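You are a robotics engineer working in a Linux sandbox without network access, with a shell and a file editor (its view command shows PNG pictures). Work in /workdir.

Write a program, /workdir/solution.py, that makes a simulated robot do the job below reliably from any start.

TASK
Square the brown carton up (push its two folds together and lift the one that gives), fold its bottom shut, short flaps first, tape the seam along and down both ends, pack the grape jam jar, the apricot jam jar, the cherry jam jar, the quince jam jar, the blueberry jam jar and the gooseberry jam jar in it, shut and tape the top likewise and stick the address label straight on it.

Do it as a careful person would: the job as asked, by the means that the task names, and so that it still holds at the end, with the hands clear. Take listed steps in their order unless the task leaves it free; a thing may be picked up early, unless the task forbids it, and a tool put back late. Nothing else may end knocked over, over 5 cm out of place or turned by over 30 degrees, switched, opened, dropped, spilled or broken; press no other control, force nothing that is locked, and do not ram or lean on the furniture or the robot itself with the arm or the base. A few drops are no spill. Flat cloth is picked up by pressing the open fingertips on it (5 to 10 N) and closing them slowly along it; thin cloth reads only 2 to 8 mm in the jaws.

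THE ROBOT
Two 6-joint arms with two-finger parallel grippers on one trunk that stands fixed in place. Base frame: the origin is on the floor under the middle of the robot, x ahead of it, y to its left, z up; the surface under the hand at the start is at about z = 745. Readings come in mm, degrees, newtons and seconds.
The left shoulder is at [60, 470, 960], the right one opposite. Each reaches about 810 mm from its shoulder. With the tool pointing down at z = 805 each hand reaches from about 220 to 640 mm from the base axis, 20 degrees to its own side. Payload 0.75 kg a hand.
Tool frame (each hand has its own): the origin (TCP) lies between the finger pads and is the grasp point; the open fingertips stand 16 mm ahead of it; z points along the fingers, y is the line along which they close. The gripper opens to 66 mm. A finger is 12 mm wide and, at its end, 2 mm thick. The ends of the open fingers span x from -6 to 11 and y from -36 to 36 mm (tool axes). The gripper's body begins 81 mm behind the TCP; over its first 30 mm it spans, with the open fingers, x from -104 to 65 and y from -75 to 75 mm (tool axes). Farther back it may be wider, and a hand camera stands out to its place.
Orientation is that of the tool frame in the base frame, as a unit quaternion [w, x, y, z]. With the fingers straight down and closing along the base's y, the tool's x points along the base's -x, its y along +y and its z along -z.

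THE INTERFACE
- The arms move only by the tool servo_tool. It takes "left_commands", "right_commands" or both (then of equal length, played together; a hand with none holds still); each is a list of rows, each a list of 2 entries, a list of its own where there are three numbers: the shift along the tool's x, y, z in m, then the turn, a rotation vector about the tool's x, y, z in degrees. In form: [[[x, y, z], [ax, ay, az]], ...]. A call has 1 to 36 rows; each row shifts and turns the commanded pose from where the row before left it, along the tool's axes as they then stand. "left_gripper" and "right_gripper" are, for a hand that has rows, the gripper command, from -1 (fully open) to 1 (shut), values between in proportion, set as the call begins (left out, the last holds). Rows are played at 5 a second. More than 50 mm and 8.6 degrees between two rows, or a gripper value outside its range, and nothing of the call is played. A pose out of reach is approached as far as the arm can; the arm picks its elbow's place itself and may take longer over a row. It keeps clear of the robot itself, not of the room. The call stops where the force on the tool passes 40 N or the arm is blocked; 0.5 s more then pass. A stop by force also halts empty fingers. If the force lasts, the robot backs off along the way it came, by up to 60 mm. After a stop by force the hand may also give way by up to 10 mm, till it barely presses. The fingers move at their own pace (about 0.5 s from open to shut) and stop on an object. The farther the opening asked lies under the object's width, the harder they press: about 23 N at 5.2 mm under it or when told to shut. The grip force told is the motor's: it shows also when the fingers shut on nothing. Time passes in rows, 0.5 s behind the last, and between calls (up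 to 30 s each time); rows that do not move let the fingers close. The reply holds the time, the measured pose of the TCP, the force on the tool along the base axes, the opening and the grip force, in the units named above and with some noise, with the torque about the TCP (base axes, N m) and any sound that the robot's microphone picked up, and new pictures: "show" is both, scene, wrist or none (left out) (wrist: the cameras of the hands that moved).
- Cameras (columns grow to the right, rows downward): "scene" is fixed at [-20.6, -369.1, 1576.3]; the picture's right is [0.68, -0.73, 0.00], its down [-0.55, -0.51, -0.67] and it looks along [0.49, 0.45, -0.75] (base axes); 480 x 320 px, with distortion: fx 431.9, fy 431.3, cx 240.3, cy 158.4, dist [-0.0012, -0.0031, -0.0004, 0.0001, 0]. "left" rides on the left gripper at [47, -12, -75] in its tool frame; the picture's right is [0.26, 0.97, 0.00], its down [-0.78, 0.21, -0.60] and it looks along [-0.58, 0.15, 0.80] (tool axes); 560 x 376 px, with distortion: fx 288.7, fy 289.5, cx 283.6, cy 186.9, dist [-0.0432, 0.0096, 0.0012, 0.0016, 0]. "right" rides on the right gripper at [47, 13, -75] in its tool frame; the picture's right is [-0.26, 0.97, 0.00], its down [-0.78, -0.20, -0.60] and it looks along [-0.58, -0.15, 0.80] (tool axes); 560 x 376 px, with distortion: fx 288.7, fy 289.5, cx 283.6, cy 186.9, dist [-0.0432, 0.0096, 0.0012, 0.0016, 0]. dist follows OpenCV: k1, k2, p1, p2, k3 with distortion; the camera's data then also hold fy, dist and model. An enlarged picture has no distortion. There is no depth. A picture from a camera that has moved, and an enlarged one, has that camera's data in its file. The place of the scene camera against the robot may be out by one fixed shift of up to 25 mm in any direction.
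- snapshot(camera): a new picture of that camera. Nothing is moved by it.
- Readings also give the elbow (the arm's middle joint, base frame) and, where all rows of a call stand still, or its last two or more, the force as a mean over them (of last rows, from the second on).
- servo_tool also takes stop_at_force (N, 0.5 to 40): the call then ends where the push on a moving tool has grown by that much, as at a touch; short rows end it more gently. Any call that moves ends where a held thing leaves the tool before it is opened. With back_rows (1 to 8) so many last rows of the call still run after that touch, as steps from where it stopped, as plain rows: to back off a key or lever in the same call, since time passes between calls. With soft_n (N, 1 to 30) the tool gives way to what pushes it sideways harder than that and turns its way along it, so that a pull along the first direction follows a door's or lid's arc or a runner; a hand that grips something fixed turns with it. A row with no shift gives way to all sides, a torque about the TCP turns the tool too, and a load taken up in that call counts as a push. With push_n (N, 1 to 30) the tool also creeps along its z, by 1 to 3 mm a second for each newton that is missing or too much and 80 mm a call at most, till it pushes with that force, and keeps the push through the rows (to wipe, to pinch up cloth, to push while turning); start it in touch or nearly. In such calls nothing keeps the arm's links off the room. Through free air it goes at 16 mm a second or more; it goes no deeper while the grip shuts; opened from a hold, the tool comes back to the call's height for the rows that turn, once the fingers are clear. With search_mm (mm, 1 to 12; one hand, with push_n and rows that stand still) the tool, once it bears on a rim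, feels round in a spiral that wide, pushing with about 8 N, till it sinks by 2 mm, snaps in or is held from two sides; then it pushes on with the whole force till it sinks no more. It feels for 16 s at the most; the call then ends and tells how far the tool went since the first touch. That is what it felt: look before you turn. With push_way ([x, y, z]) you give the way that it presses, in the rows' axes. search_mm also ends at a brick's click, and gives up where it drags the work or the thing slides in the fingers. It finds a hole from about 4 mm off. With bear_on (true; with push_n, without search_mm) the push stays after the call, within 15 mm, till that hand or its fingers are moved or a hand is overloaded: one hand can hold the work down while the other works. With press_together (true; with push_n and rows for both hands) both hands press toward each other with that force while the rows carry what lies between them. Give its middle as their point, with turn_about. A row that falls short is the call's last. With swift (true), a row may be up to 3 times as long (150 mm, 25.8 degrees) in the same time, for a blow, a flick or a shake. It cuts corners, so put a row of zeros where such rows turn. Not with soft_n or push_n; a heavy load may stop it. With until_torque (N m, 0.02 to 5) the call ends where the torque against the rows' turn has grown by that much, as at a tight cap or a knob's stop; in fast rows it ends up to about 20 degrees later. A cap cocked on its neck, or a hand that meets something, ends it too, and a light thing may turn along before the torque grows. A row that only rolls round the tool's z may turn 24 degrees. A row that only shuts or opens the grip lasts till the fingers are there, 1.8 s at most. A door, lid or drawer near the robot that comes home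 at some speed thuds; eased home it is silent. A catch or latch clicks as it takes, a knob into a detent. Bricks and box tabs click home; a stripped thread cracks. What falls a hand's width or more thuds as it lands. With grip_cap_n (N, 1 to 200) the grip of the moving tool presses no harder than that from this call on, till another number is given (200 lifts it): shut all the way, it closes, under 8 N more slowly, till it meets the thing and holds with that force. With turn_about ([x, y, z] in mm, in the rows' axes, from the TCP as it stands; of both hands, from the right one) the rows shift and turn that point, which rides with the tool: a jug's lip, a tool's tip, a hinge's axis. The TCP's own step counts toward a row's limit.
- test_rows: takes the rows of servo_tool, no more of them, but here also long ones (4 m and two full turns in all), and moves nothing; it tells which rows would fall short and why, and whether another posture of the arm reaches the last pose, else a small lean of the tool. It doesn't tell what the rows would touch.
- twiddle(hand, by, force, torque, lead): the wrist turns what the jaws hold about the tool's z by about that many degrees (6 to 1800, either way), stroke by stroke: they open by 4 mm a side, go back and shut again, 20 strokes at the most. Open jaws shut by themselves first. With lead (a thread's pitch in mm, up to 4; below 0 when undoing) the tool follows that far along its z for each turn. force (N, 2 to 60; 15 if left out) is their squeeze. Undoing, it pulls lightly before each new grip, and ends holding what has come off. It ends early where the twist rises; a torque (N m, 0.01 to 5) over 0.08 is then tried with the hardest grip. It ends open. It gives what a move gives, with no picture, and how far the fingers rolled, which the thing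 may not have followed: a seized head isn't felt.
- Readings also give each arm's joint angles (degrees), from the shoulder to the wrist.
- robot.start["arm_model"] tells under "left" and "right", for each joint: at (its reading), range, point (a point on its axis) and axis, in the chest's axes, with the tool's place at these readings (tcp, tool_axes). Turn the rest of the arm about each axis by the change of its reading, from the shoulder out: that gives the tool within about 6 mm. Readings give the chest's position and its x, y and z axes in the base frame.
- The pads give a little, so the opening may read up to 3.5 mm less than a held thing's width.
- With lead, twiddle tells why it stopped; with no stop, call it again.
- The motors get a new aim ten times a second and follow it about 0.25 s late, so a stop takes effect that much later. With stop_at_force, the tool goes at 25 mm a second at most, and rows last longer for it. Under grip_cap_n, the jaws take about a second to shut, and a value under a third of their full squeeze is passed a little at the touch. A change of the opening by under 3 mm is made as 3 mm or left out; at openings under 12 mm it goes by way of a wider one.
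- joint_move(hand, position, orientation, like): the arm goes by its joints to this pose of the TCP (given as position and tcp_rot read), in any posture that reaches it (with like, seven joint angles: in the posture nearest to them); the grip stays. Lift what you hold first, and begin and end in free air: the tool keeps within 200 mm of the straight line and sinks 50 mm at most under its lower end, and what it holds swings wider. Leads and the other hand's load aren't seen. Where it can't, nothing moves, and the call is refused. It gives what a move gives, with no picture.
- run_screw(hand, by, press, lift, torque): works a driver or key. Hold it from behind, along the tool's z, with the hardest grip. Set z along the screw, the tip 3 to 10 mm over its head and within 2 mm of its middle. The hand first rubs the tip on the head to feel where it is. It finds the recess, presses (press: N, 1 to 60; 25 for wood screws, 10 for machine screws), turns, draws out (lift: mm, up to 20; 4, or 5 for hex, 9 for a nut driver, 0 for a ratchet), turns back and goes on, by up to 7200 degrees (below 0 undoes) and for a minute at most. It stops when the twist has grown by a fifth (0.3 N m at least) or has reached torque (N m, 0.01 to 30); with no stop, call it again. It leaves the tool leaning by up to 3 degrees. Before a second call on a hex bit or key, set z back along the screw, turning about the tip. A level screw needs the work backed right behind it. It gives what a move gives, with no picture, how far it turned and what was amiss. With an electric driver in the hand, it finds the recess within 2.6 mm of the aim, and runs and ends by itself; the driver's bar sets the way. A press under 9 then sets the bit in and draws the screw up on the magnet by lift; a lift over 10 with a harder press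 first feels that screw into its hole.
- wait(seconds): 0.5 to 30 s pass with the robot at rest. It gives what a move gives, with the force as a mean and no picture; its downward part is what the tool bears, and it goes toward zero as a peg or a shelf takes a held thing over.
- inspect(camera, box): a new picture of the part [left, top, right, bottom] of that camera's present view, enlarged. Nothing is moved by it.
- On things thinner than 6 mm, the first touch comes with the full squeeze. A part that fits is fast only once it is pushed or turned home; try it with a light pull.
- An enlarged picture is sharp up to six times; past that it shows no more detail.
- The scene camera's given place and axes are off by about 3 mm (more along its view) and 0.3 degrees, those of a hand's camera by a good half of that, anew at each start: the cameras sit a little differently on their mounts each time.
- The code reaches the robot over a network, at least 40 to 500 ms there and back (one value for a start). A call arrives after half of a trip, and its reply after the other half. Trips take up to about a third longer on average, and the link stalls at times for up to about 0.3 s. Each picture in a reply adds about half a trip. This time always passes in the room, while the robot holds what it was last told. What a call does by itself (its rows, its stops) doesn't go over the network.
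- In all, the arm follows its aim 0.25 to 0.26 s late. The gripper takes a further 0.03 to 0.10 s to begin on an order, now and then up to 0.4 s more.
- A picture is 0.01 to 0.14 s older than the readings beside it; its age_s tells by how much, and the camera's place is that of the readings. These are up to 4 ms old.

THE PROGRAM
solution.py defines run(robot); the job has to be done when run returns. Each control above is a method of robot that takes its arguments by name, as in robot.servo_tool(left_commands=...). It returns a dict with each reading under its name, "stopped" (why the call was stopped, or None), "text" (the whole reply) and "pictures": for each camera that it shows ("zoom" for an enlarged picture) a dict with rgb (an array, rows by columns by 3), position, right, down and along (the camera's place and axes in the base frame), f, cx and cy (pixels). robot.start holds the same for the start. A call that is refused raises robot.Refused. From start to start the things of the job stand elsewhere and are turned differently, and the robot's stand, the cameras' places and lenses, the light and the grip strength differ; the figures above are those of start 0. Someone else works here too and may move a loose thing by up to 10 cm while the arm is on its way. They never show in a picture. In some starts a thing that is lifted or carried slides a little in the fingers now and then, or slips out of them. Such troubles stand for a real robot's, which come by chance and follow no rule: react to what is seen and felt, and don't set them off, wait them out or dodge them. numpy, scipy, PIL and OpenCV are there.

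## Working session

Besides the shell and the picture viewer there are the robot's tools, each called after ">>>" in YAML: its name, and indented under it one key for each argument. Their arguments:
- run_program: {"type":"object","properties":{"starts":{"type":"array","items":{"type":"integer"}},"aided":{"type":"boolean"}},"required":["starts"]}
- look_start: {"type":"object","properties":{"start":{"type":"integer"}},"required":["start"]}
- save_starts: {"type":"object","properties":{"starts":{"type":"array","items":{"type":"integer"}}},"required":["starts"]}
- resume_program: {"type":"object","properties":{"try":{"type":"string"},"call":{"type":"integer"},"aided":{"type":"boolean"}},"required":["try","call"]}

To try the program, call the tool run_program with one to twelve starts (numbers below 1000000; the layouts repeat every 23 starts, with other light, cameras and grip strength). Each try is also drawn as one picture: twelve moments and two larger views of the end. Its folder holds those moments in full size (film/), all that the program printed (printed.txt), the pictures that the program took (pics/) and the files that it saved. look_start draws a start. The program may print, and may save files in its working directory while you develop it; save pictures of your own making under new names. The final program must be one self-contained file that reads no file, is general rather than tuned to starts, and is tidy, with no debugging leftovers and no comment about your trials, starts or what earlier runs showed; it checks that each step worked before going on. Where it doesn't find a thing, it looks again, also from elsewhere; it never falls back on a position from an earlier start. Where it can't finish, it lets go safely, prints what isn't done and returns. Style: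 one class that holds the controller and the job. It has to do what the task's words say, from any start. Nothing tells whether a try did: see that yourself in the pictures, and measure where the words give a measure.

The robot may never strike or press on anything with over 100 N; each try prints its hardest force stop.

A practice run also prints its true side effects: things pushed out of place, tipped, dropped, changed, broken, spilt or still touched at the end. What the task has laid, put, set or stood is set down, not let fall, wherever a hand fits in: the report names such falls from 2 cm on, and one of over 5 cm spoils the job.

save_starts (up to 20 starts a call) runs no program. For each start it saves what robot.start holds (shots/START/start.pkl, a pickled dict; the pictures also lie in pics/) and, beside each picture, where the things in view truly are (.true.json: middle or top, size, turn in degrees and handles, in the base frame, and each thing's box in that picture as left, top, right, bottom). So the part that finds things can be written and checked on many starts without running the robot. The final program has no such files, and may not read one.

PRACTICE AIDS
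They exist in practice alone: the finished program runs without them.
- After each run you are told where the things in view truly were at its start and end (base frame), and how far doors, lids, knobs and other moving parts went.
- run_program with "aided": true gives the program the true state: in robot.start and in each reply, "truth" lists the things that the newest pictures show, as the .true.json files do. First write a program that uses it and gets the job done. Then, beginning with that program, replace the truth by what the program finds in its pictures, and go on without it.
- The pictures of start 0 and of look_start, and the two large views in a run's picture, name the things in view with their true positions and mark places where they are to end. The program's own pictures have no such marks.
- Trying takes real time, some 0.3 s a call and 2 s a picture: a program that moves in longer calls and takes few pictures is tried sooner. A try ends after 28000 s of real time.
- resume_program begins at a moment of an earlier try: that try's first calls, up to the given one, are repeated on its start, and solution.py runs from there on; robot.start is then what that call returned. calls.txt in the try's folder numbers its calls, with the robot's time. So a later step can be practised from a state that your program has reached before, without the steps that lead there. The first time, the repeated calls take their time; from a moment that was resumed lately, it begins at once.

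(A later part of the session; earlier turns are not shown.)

```bash
cd /workdir && wc -l p1_geo.py p2_img.py p2b_fit.py p3_ctl.py p4_vis.py p5_job.py dev2.py && cat mk.sh && cat p1_geo.py
```

```text
   520 p1_geo.py
    85 p2_img.py
   272 p2b_fit.py
   293 p3_ctl.py
   180 p4_vis.py
   860 p5_job.py
   163 dev2.py
  2373 total
#!/bin/sh
# mk.sh ["RESUME=(..)"] : dev build
cd /workdir; (cat p1_geo.py p2_img.py p2b_fit.py p3_ctl.py p4_vis.py p5_job.py dev2.py; for a in "$@"; do echo "$a"; done) > solution.py; python3 -m py_compile solution.py
"""Set up a flat carton, pack six jam jars in it, tape it shut and label it."""
from contextlib import suppress
from functools import cache, partial
from heapq import heappop, heappush
from itertools import product, takewhile

import cv2
import numpy as np
from scipy.spatial.transform import Rotation

HANDS = ("left", "right")
SIDE = {"left": -1, "right": 1}
EX, EY, EZ = np.eye(3)
TABLE = 745.0

# The arm: its six joints leave out the third reading, which never moves.
LIMITS = np.array([[-175, 175], [-104, 70], [2, 178], [-175, 175], [-105, 126], [-175, 175.0]])
PEDESTAL, UPPER_ARM, FOREARM, HAND, ELBOW_BEND = 127.0, 305.94, 300.0, 199.7, 11.31
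FRICTION = np.array([0.245, 0.19, 0.41, 0.09, 0.09, 0.26])
FRICTION_OF_LOAD = np.array([0, 0.37, 0, 0, 0, 0])
SOFTNESS = np.array([0.65, 0.169, 0.144, 0.58, 0.412, 0.93])
LEVERS = np.array([8, 8, 6, 3, 3.5, 0.8])
TIP = np.array([3, 0, 16.0])
NO_LOAD = 0.0, np.zeros(3), np.zeros((0, 3))

# The carton: half its inner length and width, its board, and its flaps (long, short).
LONG, SHORT, BOARD = 100.0, 70.0, 3.5
HINGE, FLAP = (48.5, 44.5), (70.0, 71.0)
OPEN, SPRUNG, SHUT = (0, 0, 0, 0), (52, 85, 52, 85), (90, 90, 90, 90)
WORK_YAW = -36.5
CARTON_SPREAD = np.array([15, 15, 8, 0, 10, 12, 12, 12, 12, 2, 2, 2, 2])

# The jars in the order of packing, and where they go in the carton.
JARS = ("grape", "apricot", "cherry", "quince", "blueberry", "gooseberry")
SLOTS = ((1, -1), (-1, -1), (1, 1), (-1, 1), (0, -1), (0, 1))
JAR_RADIUS, JAR_HEIGHT, LID_LEVEL = 25.0, 57.0, TABLE + 67

# The tape gun in its own frame: from the middle of the handle, x toward the roller and z along the roll's axis.
ROLL, ROLLER = np.array([129, 25.5, 0.0]), np.array([234.5, -34, 0.0])
GRASP = np.array([48, -7, 34.0])
GUN_LEVEL, GUN_MASS, GUN_CENTRE = TABLE + 29, 0.62, np.array([109, 28, 0.0])

LABEL_LENGTH, LABEL_WIDTH, LABEL_LEVEL = 114.0, 76.0, TABLE + 75

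# Colours, as log ratios of red to green and green to blue: the table's, and for others their angle in that plane,
# how far it may be off and their least depth.
WOOD = np.array([0.33, 0.38])
HUES = {"grape": (-52, 40, 0.1), "apricot": (65, 18, 0.45), "cherry": (7, 28, 0.2), "quince": (86, 18, 0.3),
        "blueberry": (-116, 35, 0.15), "gooseberry": (120, 30, 0.2), "red": (7, 30, 0.2)}


# ---------------------------------------------------------------------- vectors and poses

def vec(*a):
    return np.array(a, float)


def unit(v):
    return np.asarray(v, float) / np.linalg.norm(v)


def rot(axis, degrees=1.0):
    return cv2.Rodrigues(np.asarray(axis, float) * np.radians(degrees))[0]


def rotvec(R):
    return Rotation.from_matrix(R).as_rotvec(degrees=True)


def cos(degrees):
    return np.cos(np.radians(degrees))


def sin(degrees):
    return np.sin(np.radians(degrees))


def wrap(degrees):
    return (degrees + 180) % 360 - 180


def heading(yaw):
    return vec(cos(yaw), sin(yaw), 0)


def yaw_of(way):
    return np.degrees(np.arctan2(way[1], way[0]))


def slant(toward, lean):
    """The way down, leaning by so many degrees toward a level way."""
    return toward * sin(lean) - EZ * cos(lean)


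def frame(z, x=None, y=None):
    """Axes with the given z, and x or y as near as may be to the one given."""
    z = unit(z)
    if x is None:
        x = np.cross(y, z)
    x = unit(x - z * (z @ x))
    return np.c_[x, np.cross(z, x), z]


def down(yaw=0.0, pitch=0.0, roll=0.0):
    """Tool axes with the fingers down; a negative pitch leans them toward the yaw's way."""
    return rot(EZ, yaw) @ rot(EY, pitch) @ rot(EX, roll) @ np.diag([-1.0, 1, -1])


def tips_at(point, R):
    """The pose that has the middle of the fingertips at the point."""
    return point - R @ TIP, R


def moved(pose, by):
    return pose[0] + by, pose[1]


def backed(pose, distance):
    return moved(pose, -distance * pose[1][:, 2])


def fork(point, way, lean, side, roll, width):
    """The rear finger's pad at the point, to push along a level way; the hand leans back, and aside by `side`."""
    R = rot(way, side) @ frame(slant(way, lean), x=roll * np.cross(way, EZ))
    across = R[:, 1] * np.sign(R[:, 1] @ way)
    return tips_at(point + across * width / 2 + 6 * abs(sin(side)) * EZ, R)


def claw(point, way, aside, rise, roll):
    """One open finger's pad at the point, facing along the way and upward; the hand comes in from aside."""
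    face = (way * cos(12) - aside * sin(12)) * cos(22) + EZ * sin(22)
    level = unit(np.cross(EZ, face))
    level *= np.sign(level @ aside)
    upward = np.cross(face, level)
    back = level * cos(rise) + upward * np.sign(upward[2]) * sin(rise)
    R = frame(-back * cos(5) - face * sin(5), y=roll * (face * cos(5) - back * sin(5)))
    return tips_at(point + R @ vec(-6 * np.sign(R[:, 0] @ way), 33 * roll, 0), R)


def looking(hand, target, yaw, rise, distance):
    """The pose from which the hand's camera sees the target between the open fingers."""
    way, camera = slant(heading(yaw), 90 - rise), vec(47, 12.5 * SIDE[hand], -75)
    R = frame(way, y=heading(yaw + 90)) @ frame(6 * EZ - camera, y=EY).T
    return target - distance * way - R @ camera, R


def line(start, waypoints, step=30.0, turn=6.0, about=TIP):
    """Poses along straight legs, on which the tool point `about` moves evenly."""
    (p0, R0), poses = start, []
    for p, R in waypoints:
        v, a, b = rotvec(R0.T @ R), p0 + R0 @ about, p + R @ about
        n = int(np.ceil(max(1, np.linalg.norm(p - p0) / step, np.linalg.norm(v) / turn)))
        for t in np.arange(1, n + 1) / n:
            Rt = R0 @ rot(v, t)
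            poses.append((a + (b - a) * t - Rt @ about, Rt))
        p0, R0 = p, R
    return poses


def best(options, score, enough=10.0):
    """The first option that scores enough, else the best one, with its score."""
    top = None, -9999.0
    for option in options:
        value = score(option)
        if value >= enough:
            return option, value
        if value > top[1] + 0.3:
            top = option, value
    return top


# ---------------------------------------------------------------------- the arms

def arm_at(hand, tilt=(0, 0)):
    """An arm's side, shoulder and base axes, with its pedestal tilted about x and y."""
    axes = rot((*tilt, 0))
    return SIDE[hand], vec(60, -470 * SIDE[hand], 960 - PEDESTAL) + PEDESTAL * axes[:, 2], axes


AS_READ = {hand: arm_at(hand) for hand in HANDS}


def chain(arm, q):
    """Elbow, wrist, tool axes and joint axes at these joint angles."""
    s, shoulder, base = arm
    R1 = base @ rot(EZ, s * q[0])
    R3 = R1 @ rot(EY, q[1] + q[2])
    R4 = R3 @ rot(EZ, s * q[3])
    R = R4 @ rot(EY, q[4]) @ rot(EZ, s * q[5])
    elbow = shoulder + R1 @ vec(sin(q[1] + ELBOW_BEND), 0, cos(q[1] + ELBOW_BEND)) * UPPER_ARM
    axes = np.array([s * R1[:, 2], R1[:, 1], R1[:, 1], s * R3[:, 2], R4[:, 1], s * R[:, 2]])
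    return elbow, elbow + R3[:, 2] * FOREARM, R, axes


def fk(arm, q):
    _, wrist, R, _ = chain(arm, q)
    return wrist + R[:, 2] * HAND, R


def ik(arm, pose, near=None, flip=0):
    """Joint angles for a pose: those nearest to `near`, else with the given wrist flip; None if out of reach."""
    (s, shoulder, base), (p, R) = arm, pose
    w = (p - R[:, 2] * HAND - shoulder) @ base
    d = np.linalg.norm(w)
    if not 60 < d < UPPER_ARM + FOREARM - 1:
        return None
    lift = np.degrees(np.arccos((UPPER_ARM**2 + d * d - FOREARM**2) / (2 * UPPER_ARM * d)))
    bend = np.degrees(np.arccos((UPPER_ARM**2 + FOREARM**2 - d * d) / (2 * UPPER_ARM * FOREARM)))
    q1, q2, q3 = yaw_of(w), np.degrees(np.arccos(w[2] / d)) - lift - ELBOW_BEND, 180 - bend + ELBOW_BEND
    M = (base @ rot(EZ, q1) @ rot(EY, q2 + q3)).T @ R
    q4, q5, q6 = yaw_of(M[:, 2]), np.degrees(np.arccos(np.clip(M[2, 2], -1, 1))), yaw_of((-M[2, 0], M[2, 1]))
    both = [vec(s * q1, q2, q3, s * q4, q5, s * q6),
            vec(s * q1, q2, q3, s * wrap(q4 + 180), -q5, s * wrap(q6 + 180))]
    if near is None:
        return both[flip]
    return min((near + wrap(q - near) for q in both), key=lambda q: abs(q - near).sum())


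def follow(arm, poses, q):
    """Joint angles along the poses, going on from q; None if one is out of reach."""
    angles = []
    for pose in poses:
        q = None if q is None else ik(arm, pose, q)
        if q is None:
            return None
        angles.append(q)
    return np.array(angles)


def margin(q):
    """Degrees left to the nearest joint limit."""
    return -999.0 if q is None else min((q - LIMITS[:, 0]).min(), (LIMITS[:, 1] - q).min())


def comfort(angles):
    """How far a run of joint angles keeps from the limits, a straight wrist and a straight elbow."""
    if angles is None:
        return -999.0
    return 2 * min(margin(angles) - 6, (angles[:, 4] * np.sign(angles[0, 4])).min() - 10, angles[:, 2].min() - 28)


def sag(arm, q, load, push):
    """Degrees by which each joint gives way to gravity and to the tool's push.

    The load is a mass and its place in the tool; the push is a force in the base frame and its place in the tool.
    """
    elbow, wrist, R, axes = chain(arm, q)
    shoulder, weight = arm[1], -9.81 * EZ
    forces = [((shoulder + elbow) / 2, 0.55 * weight), ((elbow + wrist) / 2, 0.78 * weight),
              (wrist + R @ vec(-9, 0, 95), 0.87 * weight), (wrist + R @ (load[1] + HAND * EZ), load[0] * weight),
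              (wrist + R @ (push[3:] + HAND * EZ), -push[:3])]
    places, forces = np.array(forces).transpose(1, 0, 2)
    pivots = zip([shoulder] * 2 + [elbow] + [wrist] * 3, (0, 0, 1, 2, 2, 2), axes)
    return SOFTNESS * [np.cross(places[k:] - pivot, forces[k:]).sum(0) @ axis for pivot, k, axis in pivots] / 1000


# ---------------------------------------------------------------------- shapes and distances

def block(low, high, place=(0, 0, 0), axes=np.eye(3)):
    """A box from corner to corner in the given frame, as its middle, axes and half sizes."""
    low, high = vec(*low), vec(*high)
    return place + axes @ (low + high) / 2, axes, abs(high - low) / 2


def skin(blocks, spacing=20.0):
    """Points all over the faces of the blocks."""
    points = []
    for middle, axes, half in blocks:
        grid = np.stack(np.meshgrid(*[np.linspace(-1, 1, 2 + int(2 * h / spacing)) for h in half]), -1).reshape(-1, 3)
        points.append(middle + (grid[abs(grid).max(1) == 1] * half) @ axes.T)
    return np.concatenate(points)


def gaps(points, blocks):
    """Each point's distance from the nearest block; negative inside one."""
    out = np.full(len(points), 99.0)
    centre, radius = (points.max(0) + points.min(0)) / 2, np.linalg.norm(np.ptp(points, axis=0)) / 2
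    for middle, axes, half in blocks:
        if (abs((centre - middle) @ axes) - half).max() < radius + 40:
            d = abs((points - middle) @ axes) - half
            out = np.minimum(out, np.sqrt((np.maximum(d, 0) ** 2).sum(1)) + np.minimum(d.max(1), 0))
    return out


# The gripper's body in the tool frame: rail, hand camera, depth camera and motor.
BODY = [block((-22, -75, -108), (22, 75, -81)), block((20, -28, -104), (65, 28, -76)),
        block((-104, -23, -147), (-40, 23, -103)), block((-42, -32, -200), (28, 32, -108))]
BODY_SKIN = skin(BODY, 24)
PLATFORM = block((-300, -700, 774), (184, 700, 845))
TABLE_TOP = block((0, -900, TABLE - 99), (999, 900, TABLE))
GUN = [block((-65, -11, -15), (70, 11, 15)), block((70, -30, -29), (180, 78, 29)),
       block((150, -47, -29), (246, 0, 29))]


def bulk(name, x):
    """Blocks round the named thing, given its place and its yaw (of a jar: the height of its lid)."""
    place, axes = vec(*x[:2], TABLE), rot(EZ, x[2])
    if name in JARS:
        return [block((-23, -23, 0), (23, 23, x[2] - TABLE), place)]
    return {"tape gun": [(place + axes @ middle + (GUN_LEVEL - TABLE) * EZ, axes, half) for middle, _, half in GUN],
            "label": [block((-33, -60, 0), (85, 60, 75), place, axes), block((-57, -38, 50), (57, 38, 75), place, axes)],
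            "board": [block((-135, -90, 0), (135, 90, 10), place, axes)],
            "leaflet": [block((0, -210, 0), (20, 210, 282), place, axes @ rot(EY, 20))]}[name]


def finger_skin(width):
    """Points on the edges of both tapered fingers, from their tips back."""
    t = np.linspace(0, 90, 10)
    x, inner, outer = np.minimum(6 + 0.33 * t, 30), 0.09 * t, np.minimum(2 + 0.42 * t, 24)
    return np.stack([np.c_[TIP[0] + a * x, b * (width / 2 + y), TIP[2] - t]
                     for a in (-1, 1) for b in (-1, 1) for y in (inner, outer)], 1).reshape(-1, 3)


def clearance(arm, q, blocks, width=66.0):
    """The distance of hand and forearm from the blocks; only the fingers may come down to the table."""
    elbow, wrist, R, _ = chain(arm, q)
    hand = wrist + (np.r_[BODY_SKIN, finger_skin(width)] + HAND * EZ) @ R.T
    return min(gaps(hand, blocks).min(), gaps(np.linspace(wrist, elbow, 9), blocks).min() - 42,
               hand[:len(BODY_SKIN), 2].min() - TABLE)


def arm_blocks(arm, q):
    elbow, wrist, R, _ = chain(arm, q)
    p = wrist + HAND * R[:, 2]
    return [(p + R @ middle, R, half) for middle, _, half in BODY] + [
        block((-20, -45, -81), (20, 45, -20), p, R),
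        block((-40, -40, -30), (40, 40, FOREARM), wrist, frame(elbow - wrist, x=EZ + 0.01))]


# ---------------------------------------------------------------------- the carton

def carton(x, y, yaw, roll=0, skew=90, upper=OPEN, lower=OPEN):
    """A carton's state. Its own z runs from the lower to the upper flaps; `skew` is 90 when it is square.

    The flaps are given by how far they are folded in, on the walls at its -y, +x, +y and -x.
    """
    return vec(x, y, yaw, roll, skew, *upper, *lower)


def carton_corners(state):
    side = vec(cos(state[4]), sin(state[4]), 0)
    return [a * LONG * EX + b * SHORT * side for a, b in ((-1, -1), (1, -1), (1, 1), (-1, 1))]


def own_plates(state):
    """The four walls and the eight flaps as blocks, in the carton's own frame."""
    corners, walls, flaps = carton_corners(state), [], [[], []]
    for k in range(4):
        a, b = corners[k], corners[(k + 1) % 4]
        half, hinge = (LONG, SHORT)[k % 2], HINGE[k % 2]
        along = (b - a) / (2 * half)
        axes = np.array([[along[0], -along[1], 0], [along[1], along[0], 0], [0, 0, 1]])
        middle = (a + b) / 2 - BOARD / 2 * axes[:, 1]
        walls.append((middle, axes, vec(half, BOARD / 2, hinge)))
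        for end, sign in enumerate((1, -1)):
            turned = axes @ rot(EX, -sign * state[5 + 4 * end + k])
            flaps[end].append((middle + sign * (hinge * EZ + FLAP[k % 2] / 2 * turned[:, 2]), turned,
                               vec(half - 2, BOARD / 2, FLAP[k % 2] / 2)))
    return walls + flaps[0] + flaps[1]


def carton_pose(state, own=None):
    """The carton's middle and axes as it rests on the table."""
    K = rot(EZ, state[2]) @ rot(EX, state[3])
    lowest = min(K[2] @ middle - abs(K[2] @ axes) @ half for middle, axes, half in own or own_plates(state))
    return vec(state[0], state[1], TABLE - lowest), K


def plates(state):
    own = own_plates(state)
    M, K = carton_pose(state, own)
    return [(M + K @ middle, K @ axes, half) for middle, axes, half in own]


def hinge_of(M, way, long):
    """The middle of the upper hinge whose flap folds along the way."""
    return M - ((SHORT if long else LONG) + BOARD / 2) * way + HINGE[not long] * EZ


def on_flap(M, way, long, angle, radius):
    """A point on the outside of that flap, folded in by the angle."""
    return hinge_of(M, way, long) + rot(np.cross(EZ, way), angle) @ (radius * EZ - BOARD / 2 * way)


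def pinching(state, flap, angle, radius, along, lean, roll):
    """The jaws on an upper flap of the upright carton, from above and leaning along the flap."""
    middle, axes, half = plates(state)[flap]
    way, edge = axes[:, 1], -axes[:, 0]
    turn = rot(edge, angle)
    return tips_at(middle + half[2] * EZ + turn @ (radius * EZ + along * edge),
                   turn @ frame(slant(edge, lean), y=roll * way))


def changed(state, place=None, yaw=None, roll=None, skew=None, upper=None):
    new = state.copy()
    for part, value in ((slice(2), place), (2, yaw), (3, roll), (4, skew), (slice(5, 9), upper)):
        if value is not None:
            new[part] = value
    return new


def is_shut(state, lower=False):
    return state[5 + 4 * lower:9 + 4 * lower].min() > 72


def plainest(state):
    """The same carton, told so that a lying open one has a skew under 90, and a flat one has no bent flaps."""
    x, y, yaw, roll, skew = state[:5]
    if roll > 45 and skew > 100 and not is_shut(state, lower=True):
        return plainest(carton(x, y, wrap(yaw + 180), roll, 180 - skew, state[[9, 12, 11, 10]], state[[5, 8, 7, 6]]))
    return carton(x, y, yaw, roll, np.clip(skew, 1.5, 15)) if skew < 15 else state


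def postures(state):
    """The ways in which the carton may have come to rest, were it let fall or knocked over."""
    x, y, yaw = state[:3]
    if not is_shut(state) and not is_shut(state, lower=True):
        return [carton(x, y, yaw, *posture) for posture in ((90, 2), (90, 40), (90, 85), (0, 40), (0, 90), (0, 140))]
    return [carton(x, y, yaw, upper=upper, lower=lower) for upper, lower in ((SHUT, OPEN), (OPEN, SHUT), (SHUT, SHUT))] + [
        carton(x, y, yaw, 90, lower=SHUT)]


def outline(*states):
    return np.concatenate([skin(plates(state), 40) for state in states])


def ground(state):
    """The point of the table under the carton's middle, and the level ways along and across the carton."""
    return vec(state[0], state[1], TABLE), heading(state[2]), heading(state[2] + 90)


def diagonal(skew):
    """The length of the diagonal between the two folds, and its angle from the long walls."""
    half = LONG * EX + SHORT * heading(skew)
    return 2 * np.linalg.norm(half), yaw_of(half)


# ---------------------------------------------------------------------- how the hands meet the carton

def squeezing(hand, turn, along, roll, state, gap=0, up=0):
    """Both open fingers against the edge of the flat that faces this way from its length."""
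    middle, out, edge = ground(changed(state, yaw=state[2] + turn))
    half = LONG + SHORT + 2 if turn % 180 == 0 else HINGE[0] + FLAP[0]
    out = out * -SIDE[hand]
    return tips_at(middle + along * edge + (half + gap + 6) * out + (up + 1) * EZ, frame(slant(-out, 8), x=roll * out))


def pinning(side, state, lean, turn, roll, across, height):
    """The shut fingers, aslant, on the ledge by which the flat's lower flap juts out on the right (side 1) or left."""
    middle, u, v = ground(state)
    v = side * v
    way = rot(EZ, side * turn) @ v
    R = frame(slant(way, lean), x=roll * np.cross(way, EZ))
    return tips_at(middle - 80 * u - (across + 1 + 6 * abs(sin(turn))) * v + (height + 1.4) * EZ, R)


def hooking(side, aside, rise, state, angle, beyond=0, radius=2 * SHORT):
    """One finger behind the flat's far fold, which has risen by the angle."""
    middle, u, v = ground(state)
    point = middle + (LONG - SHORT + beyond + radius * cos(angle)) * u + side * aside * v + radius * sin(angle) * EZ
    return claw(point, -u, side * v, rise, side)


def fold_line(state):
    """The yaw of the line through the standing tube's two folds, from right to left."""
    return (state[2] + diagonal(state[4])[1]) % 180


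def cradling(hand, state, skew, gap=0):
    """The half-open jaws round a fold of the standing tube, as it is squeezed from this state to that skew."""
    length, angle = diagonal(skew)
    out = -SIDE[hand] * heading(fold_line(state) - angle + skew / 2)
    point = vec(*state[:2], TABLE + 138) - SIDE[hand] * (length / 2 + gap) * heading(fold_line(state))
    R = frame(slant(-out, 60), x=-EZ)
    return tips_at(point + out * (BOARD - 13 * cos(skew / 2)) / sin(skew / 2) + 6 * R[:, 0] * np.sign(R[:, 0] @ out), R)


def carrying(start, end, lift, flap, along, turn, pitch, roll):
    """Poses that take an upper long flap in the jaws, lift the carton by it and set it down in another state.

    The jaws bend the flap outward: by the pitch as they take it, and then by as much as the carton's weight does.
    """
    own, outward = own_plates(start), (flap - 1) * EY
    point = own[flap][0] + vec(along, 0, HINGE[0] + 14)

    def holding(share, bend):
        (M, K), bent = carton_pose(start + (end - start) * share, own), rot(np.cross(EZ, outward), bend)
        return tips_at(M + K @ point, K @ bent @ frame(rot(EY, turn) @ -EZ, y=roll * EY))

    taking, down_again = holding(0, pitch), moved(holding(1, 8), 3 * EZ + 10 * rot(EZ, end[2]) @ outward)
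    held = [moved(holding(share, 10), lift * EZ) for share in np.linspace(max(pitch - 10, 0) / 90, 1, 10)]
    landing = moved(down_again, 14 * EZ - 14 * rot(EZ, end[2]) @ outward)
    return [moved(taking, 75 * carton_pose(start, own)[1][:, 2]), taking, *held, landing, down_again, backed(down_again, 80)]


def folding(M, way, long, width, along, lean, side, roll, angle, radius, out=0):
    """A finger's pad on the outside of a flap."""
    point = on_flap(M, way, long, angle, radius) + along * np.cross(EZ, way) - out * way
    return fork(point, way, lean, side, roll, width)


def creeping(M, way, along, side, roll, angle, radius, out=0, lean=None):
    """The shut fingers on the outside of a long flap, with the hand far over to one end of it."""
    edge = np.cross(EZ, way)
    lean = np.interp(angle, (0, 90), (28, 10)) if lean is None else lean
    point = on_flap(M, way, True, angle, radius) + along * edge - out * way + 6 * sin(side) * EZ
    return tips_at(point, rot(edge, -lean) @ frame(slant(edge, side), y=roll * way))


def tipping(hand, roll, point, yaw, swing, gap):
    """A finger's pad on an end wall, level with the point."""
    way = -SIDE[hand] * heading(yaw)
    R = rot(heading(yaw), -swing) @ frame(slant(way, 30), x=roll * heading(yaw + 90))
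    return tips_at(point - (LONG + BOARD + gap) * way + 33 * R[:, 1] * np.sign(R[:, 1] @ way), R)


def gun_axes(u, tilt):
    """The gun's axes as it runs against the way u, roller down; a negative tilt has the roller trail."""
    x, z = slant(-u, tilt), np.cross(u, EZ)
    return np.c_[x, np.cross(z, x), z]
```

```bash
cd /workdir && cat p3_ctl.py
```

```text
class Packer:
    """The controller of both arms, the camera work and the job.

    Whatever goes wrong in a step raises RuntimeError; the step is then tried anew from a fresh look.
    """

    def __init__(self, robot):
        self.robot, self.last = robot, robot.start
        self.arm = dict(AS_READ)
        self.errors = {hand: np.zeros(14) for hand in HANDS}
        self.load = {hand: NO_LOAD for hand in HANDS}
        self.command, self.q, self.slack, self.push = {}, {}, {}, {}
        self.things = {"unseen": [block((0, -900, 0), (900, 900, TABLE + 110)),
                                  block((0, -320, 0), (20, 320, 400), vec(590, 0, TABLE), rot(EY, 20))]}
        self.tint = {hand: np.zeros(2) for hand in HANDS}
        self.places, self.doubts, self.way_back = {}, {}, {}
        self.box, self.seat, self.heard, self.strips = None, GRASP, "", [0, 0]
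        for hand in HANDS:
            self.resync(hand)

    # ------------------------------------------------------------------ arm control

    def call(self, tool, **arguments):
        reply = getattr(self.robot, tool)(**arguments)
        if "left_position" in reply:
            self.last = reply
        self.heard += str(reply.get("heard", ""))
        return reply

    def read_pose(self, hand):
        w, x, y, z = self.last[hand + "_tcp_rot"]
        return vec(*self.last[hand + "_position"]), Rotation.from_quat([x, y, z, w]).as_matrix()

    def read_joints(self, hand):
        q = np.delete(vec(*self.last[hand + "_joint angles"]), 2)
        exact = ik(AS_READ[hand], self.read_pose(hand), q)
        return q if exact is None or abs(exact - q).max() > 1 else exact

    def measured(self, hand):
        """Where the tool truly is."""
        return fk(self.arm[hand], self.read_joints(hand) + self.errors[hand][:6])

    def aim(self, hand):
        """Where the tool was last meant to be."""
        return fk(self.arm[hand], self.q[hand])

    def lag(self, hand, spot=TIP):
        """How far a point of the tool is from where it was meant to be."""
        (p, R), (p0, R0) = self.measured(hand), self.aim(hand)
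        return p + R @ spot - p0 - R0 @ spot

    def resync(self, hand):
        """Take the present pose as the commanded one, as the robot does after a stop."""
        self.command[hand] = self.read_pose(hand)
        self.q[hand] = self.read_joints(hand) + self.errors[hand][:6]
        self.slack[hand], self.push[hand] = np.zeros(6), np.r_[0, 0, 0, TIP]

    def release(self, hand):
        """Note that the hand holds nothing any more."""
        self.load[hand] = NO_LOAD
        self.way_back.pop(hand, None)

    def motor_pose(self, hand):
        """The pose to command so that the soft joints come to their aim against gravity, friction and the push."""
        give = sag(self.arm[hand], self.q[hand], self.load[hand], self.push[hand])
        drag = (FRICTION + FRICTION_OF_LOAD * abs(give)) * self.slack[hand]
        return fk(AS_READ[hand], self.q[hand] - give + drag - self.errors[hand][:6])

    def check(self, reply, hands):
        short = [hand for hand in hands if f"{hand} hand out of reach" in reply["text"]]
        for hand in HANDS if reply["stopped"] else short:
            self.resync(hand)
        for hand in hands:
            if f"({hand} hand): the held thing left" in (reply["stopped"] or ""):
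                self.release(hand)
        if reply["stopped"] or short:
            raise RuntimeError(reply["stopped"] or f"the {short[0]} hand fell short")

    def play(self, paths, grips=None, pushes=None, **options):
        """Move the hands through their lists of poses together, and let them come to rest.

        On the way each hand's push goes over to the one given: a force and, if not the fingertips, its place.
        """
        count, plans = max(len(poses) for poses in paths.values()), {}
        for hand, poses in paths.items():
            angles = follow(self.arm[hand], poses, self.q[hand])
            if angles is None or margin(angles - self.errors[hand][:6]) < 1.5:
                raise RuntimeError(f"the {hand} hand can't reach its place")
            angles = [self.q[hand], *angles] + [angles[-1]] * (count + 2 - len(poses))
            slack, old, plans[hand] = self.slack[hand], self.push[hand], []
            new = np.r_[(pushes or {}).get(hand, old), TIP][:6]
            for k, (before, q) in enumerate(zip(angles, angles[1:])):
                slack = np.clip(slack + (q - before) / 0.15, -1, 1)
                plans[hand].append((q, slack, old + (new - old) * min(1, (k + 1) / count)))
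            plans[hand].append((angles[-1], np.zeros(6), new))
        for first in range(0, count + 3, 36):
            arguments = dict(options)
            for hand, plan in plans.items():
                rows = arguments[hand + "_commands"] = []
                for self.q[hand], self.slack[hand], self.push[hand] in plan[first:first + 36]:
                    (p0, R0), (p, R) = self.command[hand], self.motor_pose(hand)
                    share = 1 / max(1, np.linalg.norm(p - p0) / 49, np.linalg.norm(rotvec(R0.T @ R)) / 8.5)
                    shift, turn = share * (p - p0), share * rotvec(R0.T @ R)
                    rows.append([(shift @ R0 / 1000).tolist(), turn.tolist()])
                    self.command[hand] = p0 + shift, R0 @ rot(turn)
                if hand in (grips or {}):
                    arguments[hand + "_gripper"] = float(1 - np.clip(grips[hand], 0, 66) / 33)
            self.check(self.call("servo_tool", **arguments), paths)

    def move(self, hand, *waypoints, step=20.0, turn=6.0, about=TIP, grip=None, push=None, **options):
        poses = line(self.aim(hand), waypoints or [self.aim(hand)] * 2, step, turn, about)
        self.play({hand: poses}, None if grip is None else {hand: grip},
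                  None if push is None else {hand: np.r_[push, about]}, **options)

    def move_both(self, makers, *keys, step=12.0, grip=None, pushes=None):
        """Both hands go in step through the poses that their makers give for the keys."""
        paths = {hand: [self.aim(hand)] for hand in HANDS}
        for key in keys:
            legs = {hand: line(paths[hand][-1], [makers[hand](*key)], step) for hand in HANDS}
            count = max(len(leg) for leg in legs.values())
            for hand, leg in legs.items():
                (p0, R0), (p, R) = paths[hand][-1], leg[-1]
                paths[hand] += [tips_at((p0 + R0 @ TIP) * (1 - t) + (p + R @ TIP) * t, R0 @ rot(rotvec(R0.T @ R), t))
                                for t in np.arange(1, count + 1) / count]
        self.play({hand: poses[1:] for hand, poses in paths.items()},
                  None if grip is None else dict.fromkeys(HANDS, grip), pushes)

    def shift(self, hand, by, **options):
        self.move(hand, moved(self.aim(hand), by), **options)

    def grip(self, hand, width, **options):
        self.move(hand, grip=width, **options)
        return self.last[hand + "_gripper_width"]

    def settle(self, hand, within=1.2):
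        """In free air, close up on the aim."""
        for _ in range(4):
            if np.linalg.norm(self.lag(hand)) < within:
                return
            error = self.q[hand] - self.read_joints(hand) - self.errors[hand][:6]
            self.slack[hand] = np.sign(error) * (abs(error) * LEVERS > within / 4)
            self.play({hand: [self.aim(hand)]})

    def bear(self, hand, force, spot=TIP, most=12.0):
        """Press with the force, and tell how far from the aim the surface was met; the aim goes there."""
        way, total = unit(force), 0.0
        self.move(hand, push=force, about=spot)
        for _ in range(3):
            further = np.clip(total + self.lag(hand, spot) @ way, -most, most) - total
            if abs(further) < 1.5:
                break
            self.shift(hand, further * way, step=3)
            total += further
        return total * way

    def glide(self, hand, q):
        """Take a load gently to these joint angles, if the wrist needn't go straight on the way."""
        start = self.q[hand]
        if not self.load[hand][0] or min(start[4] * np.sign(q[4]), abs(q[4])) < 12:
            return False
        shares = (1 - cos(np.linspace(0, 180, 4 + int((abs(q - start) * LEVERS).max() / 13)))) / 2
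        self.play({hand: [fk(self.arm[hand], start + share * (q - start)) for share in shares[1:]]})
        return True

    def swing(self, hand, q):
        """Go straight to these joint angles, by the joints."""
        before = self.q[hand]
        self.q[hand], self.slack[hand], self.push[hand] = q, np.zeros(6), np.r_[0, 0, 0, TIP]
        position, axes = self.motor_pose(hand)
        x, y, z, w = Rotation.from_matrix(axes).as_quat().tolist()
        try:
            reply = self.call("joint_move", hand=hand, position=position.tolist(), orientation=[w, x, y, z],
                              like=np.insert(q - self.errors[hand][:6], 2, 0).tolist())
        except self.robot.Refused:
            self.q[hand] = before
            return False
        self.command[hand] = position, axes
        self.check(reply, [hand])
        if abs(self.read_joints(hand) + self.errors[hand][:6] - q).max() > 15:
            self.q[hand] = ik(self.arm[hand], self.aim(hand), self.read_joints(hand))
            raise RuntimeError(f"the {hand} arm came into another posture")
        return True

    # ------------------------------------------------------------------ planning

    def fixed(self, *but):
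        """Blocks round everything on the table but the carton and the things named."""
        return [PLATFORM] + [b for name, blocks in self.things.items() if name not in but for b in blocks]

    def other_arm(self, hand):
        other = HANDS[hand == "left"]
        return arm_blocks(self.arm[other], self.q[other])

    def around(self, hand):
        """Blocks round all that a hand has to keep clear of on its way."""
        return self.fixed() + self.other_arm(hand) + ([] if self.box is None else plates(self.box))

    def suits(self, hand, poses, blocks=None, width=66.0, q=None):
        """How well a path suits the arm (below 0: not at all), and its joint angles in the best posture."""
        arm = self.arm[hand]
        if any(ik(arm, pose) is None for pose in poses):
            return -999.0, None
        poses = line(poses[0], poses, 35, 12)
        firsts = [ik(arm, poses[0], flip=flip) for flip in (0, 1)] if q is None else [q]
        angles = max((follow(arm, poses, first) for first in firsts), key=comfort)
        value, blocks = comfort(angles), self.fixed() if blocks is None else blocks
        if value > -15 and blocks:
            value = min(value, min(clearance(arm, q, blocks, width) for q in angles) - 3)
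        return value, angles

    def choose(self, hand, maker, options, keys, blocks=None, width=66.0):
        """The maker of poses bound to the option that suits the arm at the keys, and how well it does."""
        def score(option):
            return self.suits(hand, [maker(*option, *key) for key in keys], blocks, width)[0]

        option, value = best(options, score)
        self.note("choose", hand, round(value), option)
        return partial(maker, *option or ()), value

    def plan(self, hand, *arguments, **options):
        maker, value = self.choose(hand, *arguments, **options)
        if value < -8:
            raise RuntimeError(f"the {hand} hand has no room")
        return maker

    def room(self, hand, q, blocks):
        """The distance of the arm and its load from the blocks."""
        room, points = clearance(self.arm[hand], q, blocks), self.load[hand][2]
        if len(points):
            p, R = fk(self.arm[hand], q)
            room = min(room, gaps(p + points @ R.T, blocks).min())
        return room

    def route(self, hand, goal):
        """Joint angles by way of which the arm gets to the goal through free air."""
        arm, start = self.arm[hand], self.q[hand]
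        blocks = self.around(hand) + [TABLE_TOP]
        ends = [(q, self.room(hand, q, blocks)) for q in (start, goal)]

        def free(a, b):
            return all(self.room(hand, q, blocks) >= min(30, *[room - 3 + abs(q - end).max() / 2 for end, room in ends])
                       for q in np.linspace(a, b, 3 + int(abs(b - a).max() / 3))[1:-1])

        def exits(q):
            pose = fk(arm, q)
            ways = [ik(arm, moved(backed(pose, back), up * EZ), q)
                    for up, back in ((70, 0), (50, 50), (0, 80), (150, 0), (130, 80))]
            return [[]] + [[way] for way in ways if margin(way) > 6 and free(q, way)]

        if free(start, goal):
            return [goal]
        random = np.random.default_rng(0)
        pairs = sorted(product(exits(start), exits(goal)), key=lambda pair: len(pair[0] + pair[1]))
        for attempt in range(len(pairs) + 600):
            (out, back), between = pairs[attempt % len(pairs)], []
            if attempt >= len(pairs):
                share = random.random(6) if attempt % 2 else random.random()
                q = start + (goal - start) * share + random.normal([0, -15, -10, 0, 0, 0], [15, 15, 15, 20, 20, 20])
                if margin(q) < 8 or abs(q[4]) < 12 or q[2] < 30 or self.room(hand, q, blocks) < 30:
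                    continue
                between = [q]
            legs = (out or [start]) + between + (back or [goal])
            if all(free(a, b) for a, b in zip(legs, legs[1:])):
                return out + between + back + [goal]
        raise RuntimeError(f"the {hand} arm finds no free way")

    def go(self, hand, *poses):
        """Travel through free air to the first pose, in the posture that suits all of them best."""
        value, angles = self.suits(hand, poses, [])
        if value < -10:
            raise RuntimeError(f"the {hand} hand can't reach its place")
        legs = self.route(hand, angles[0])
        while legs:
            if self.glide(hand, legs[0]) or self.swing(hand, legs[0]):
                legs.pop(0)
            elif abs(legs[0] - self.q[hand]).max() > 8:
                legs.insert(0, (legs[0] + self.q[hand]) / 2)
            else:
                raise RuntimeError(f"the {hand} arm finds no free way")

    def go_both(self, makers, keys):
        for hand in HANDS:
            self.go(hand, *[makers[hand](*key) for key in keys])

    def park(self, hand):
        """Take the hand aside, to where its camera overlooks the middle of the table."""
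        pose = looking(hand, vec(350, 0, TABLE + 80), 78 * SIDE[hand], 45, 520)
        if np.linalg.norm(self.aim(hand)[0] - pose[0]) > 20:
            self.go(hand, pose)
        if self.last[hand + "_gripper_width"] < 60:
            self.grip(hand, 66)
```

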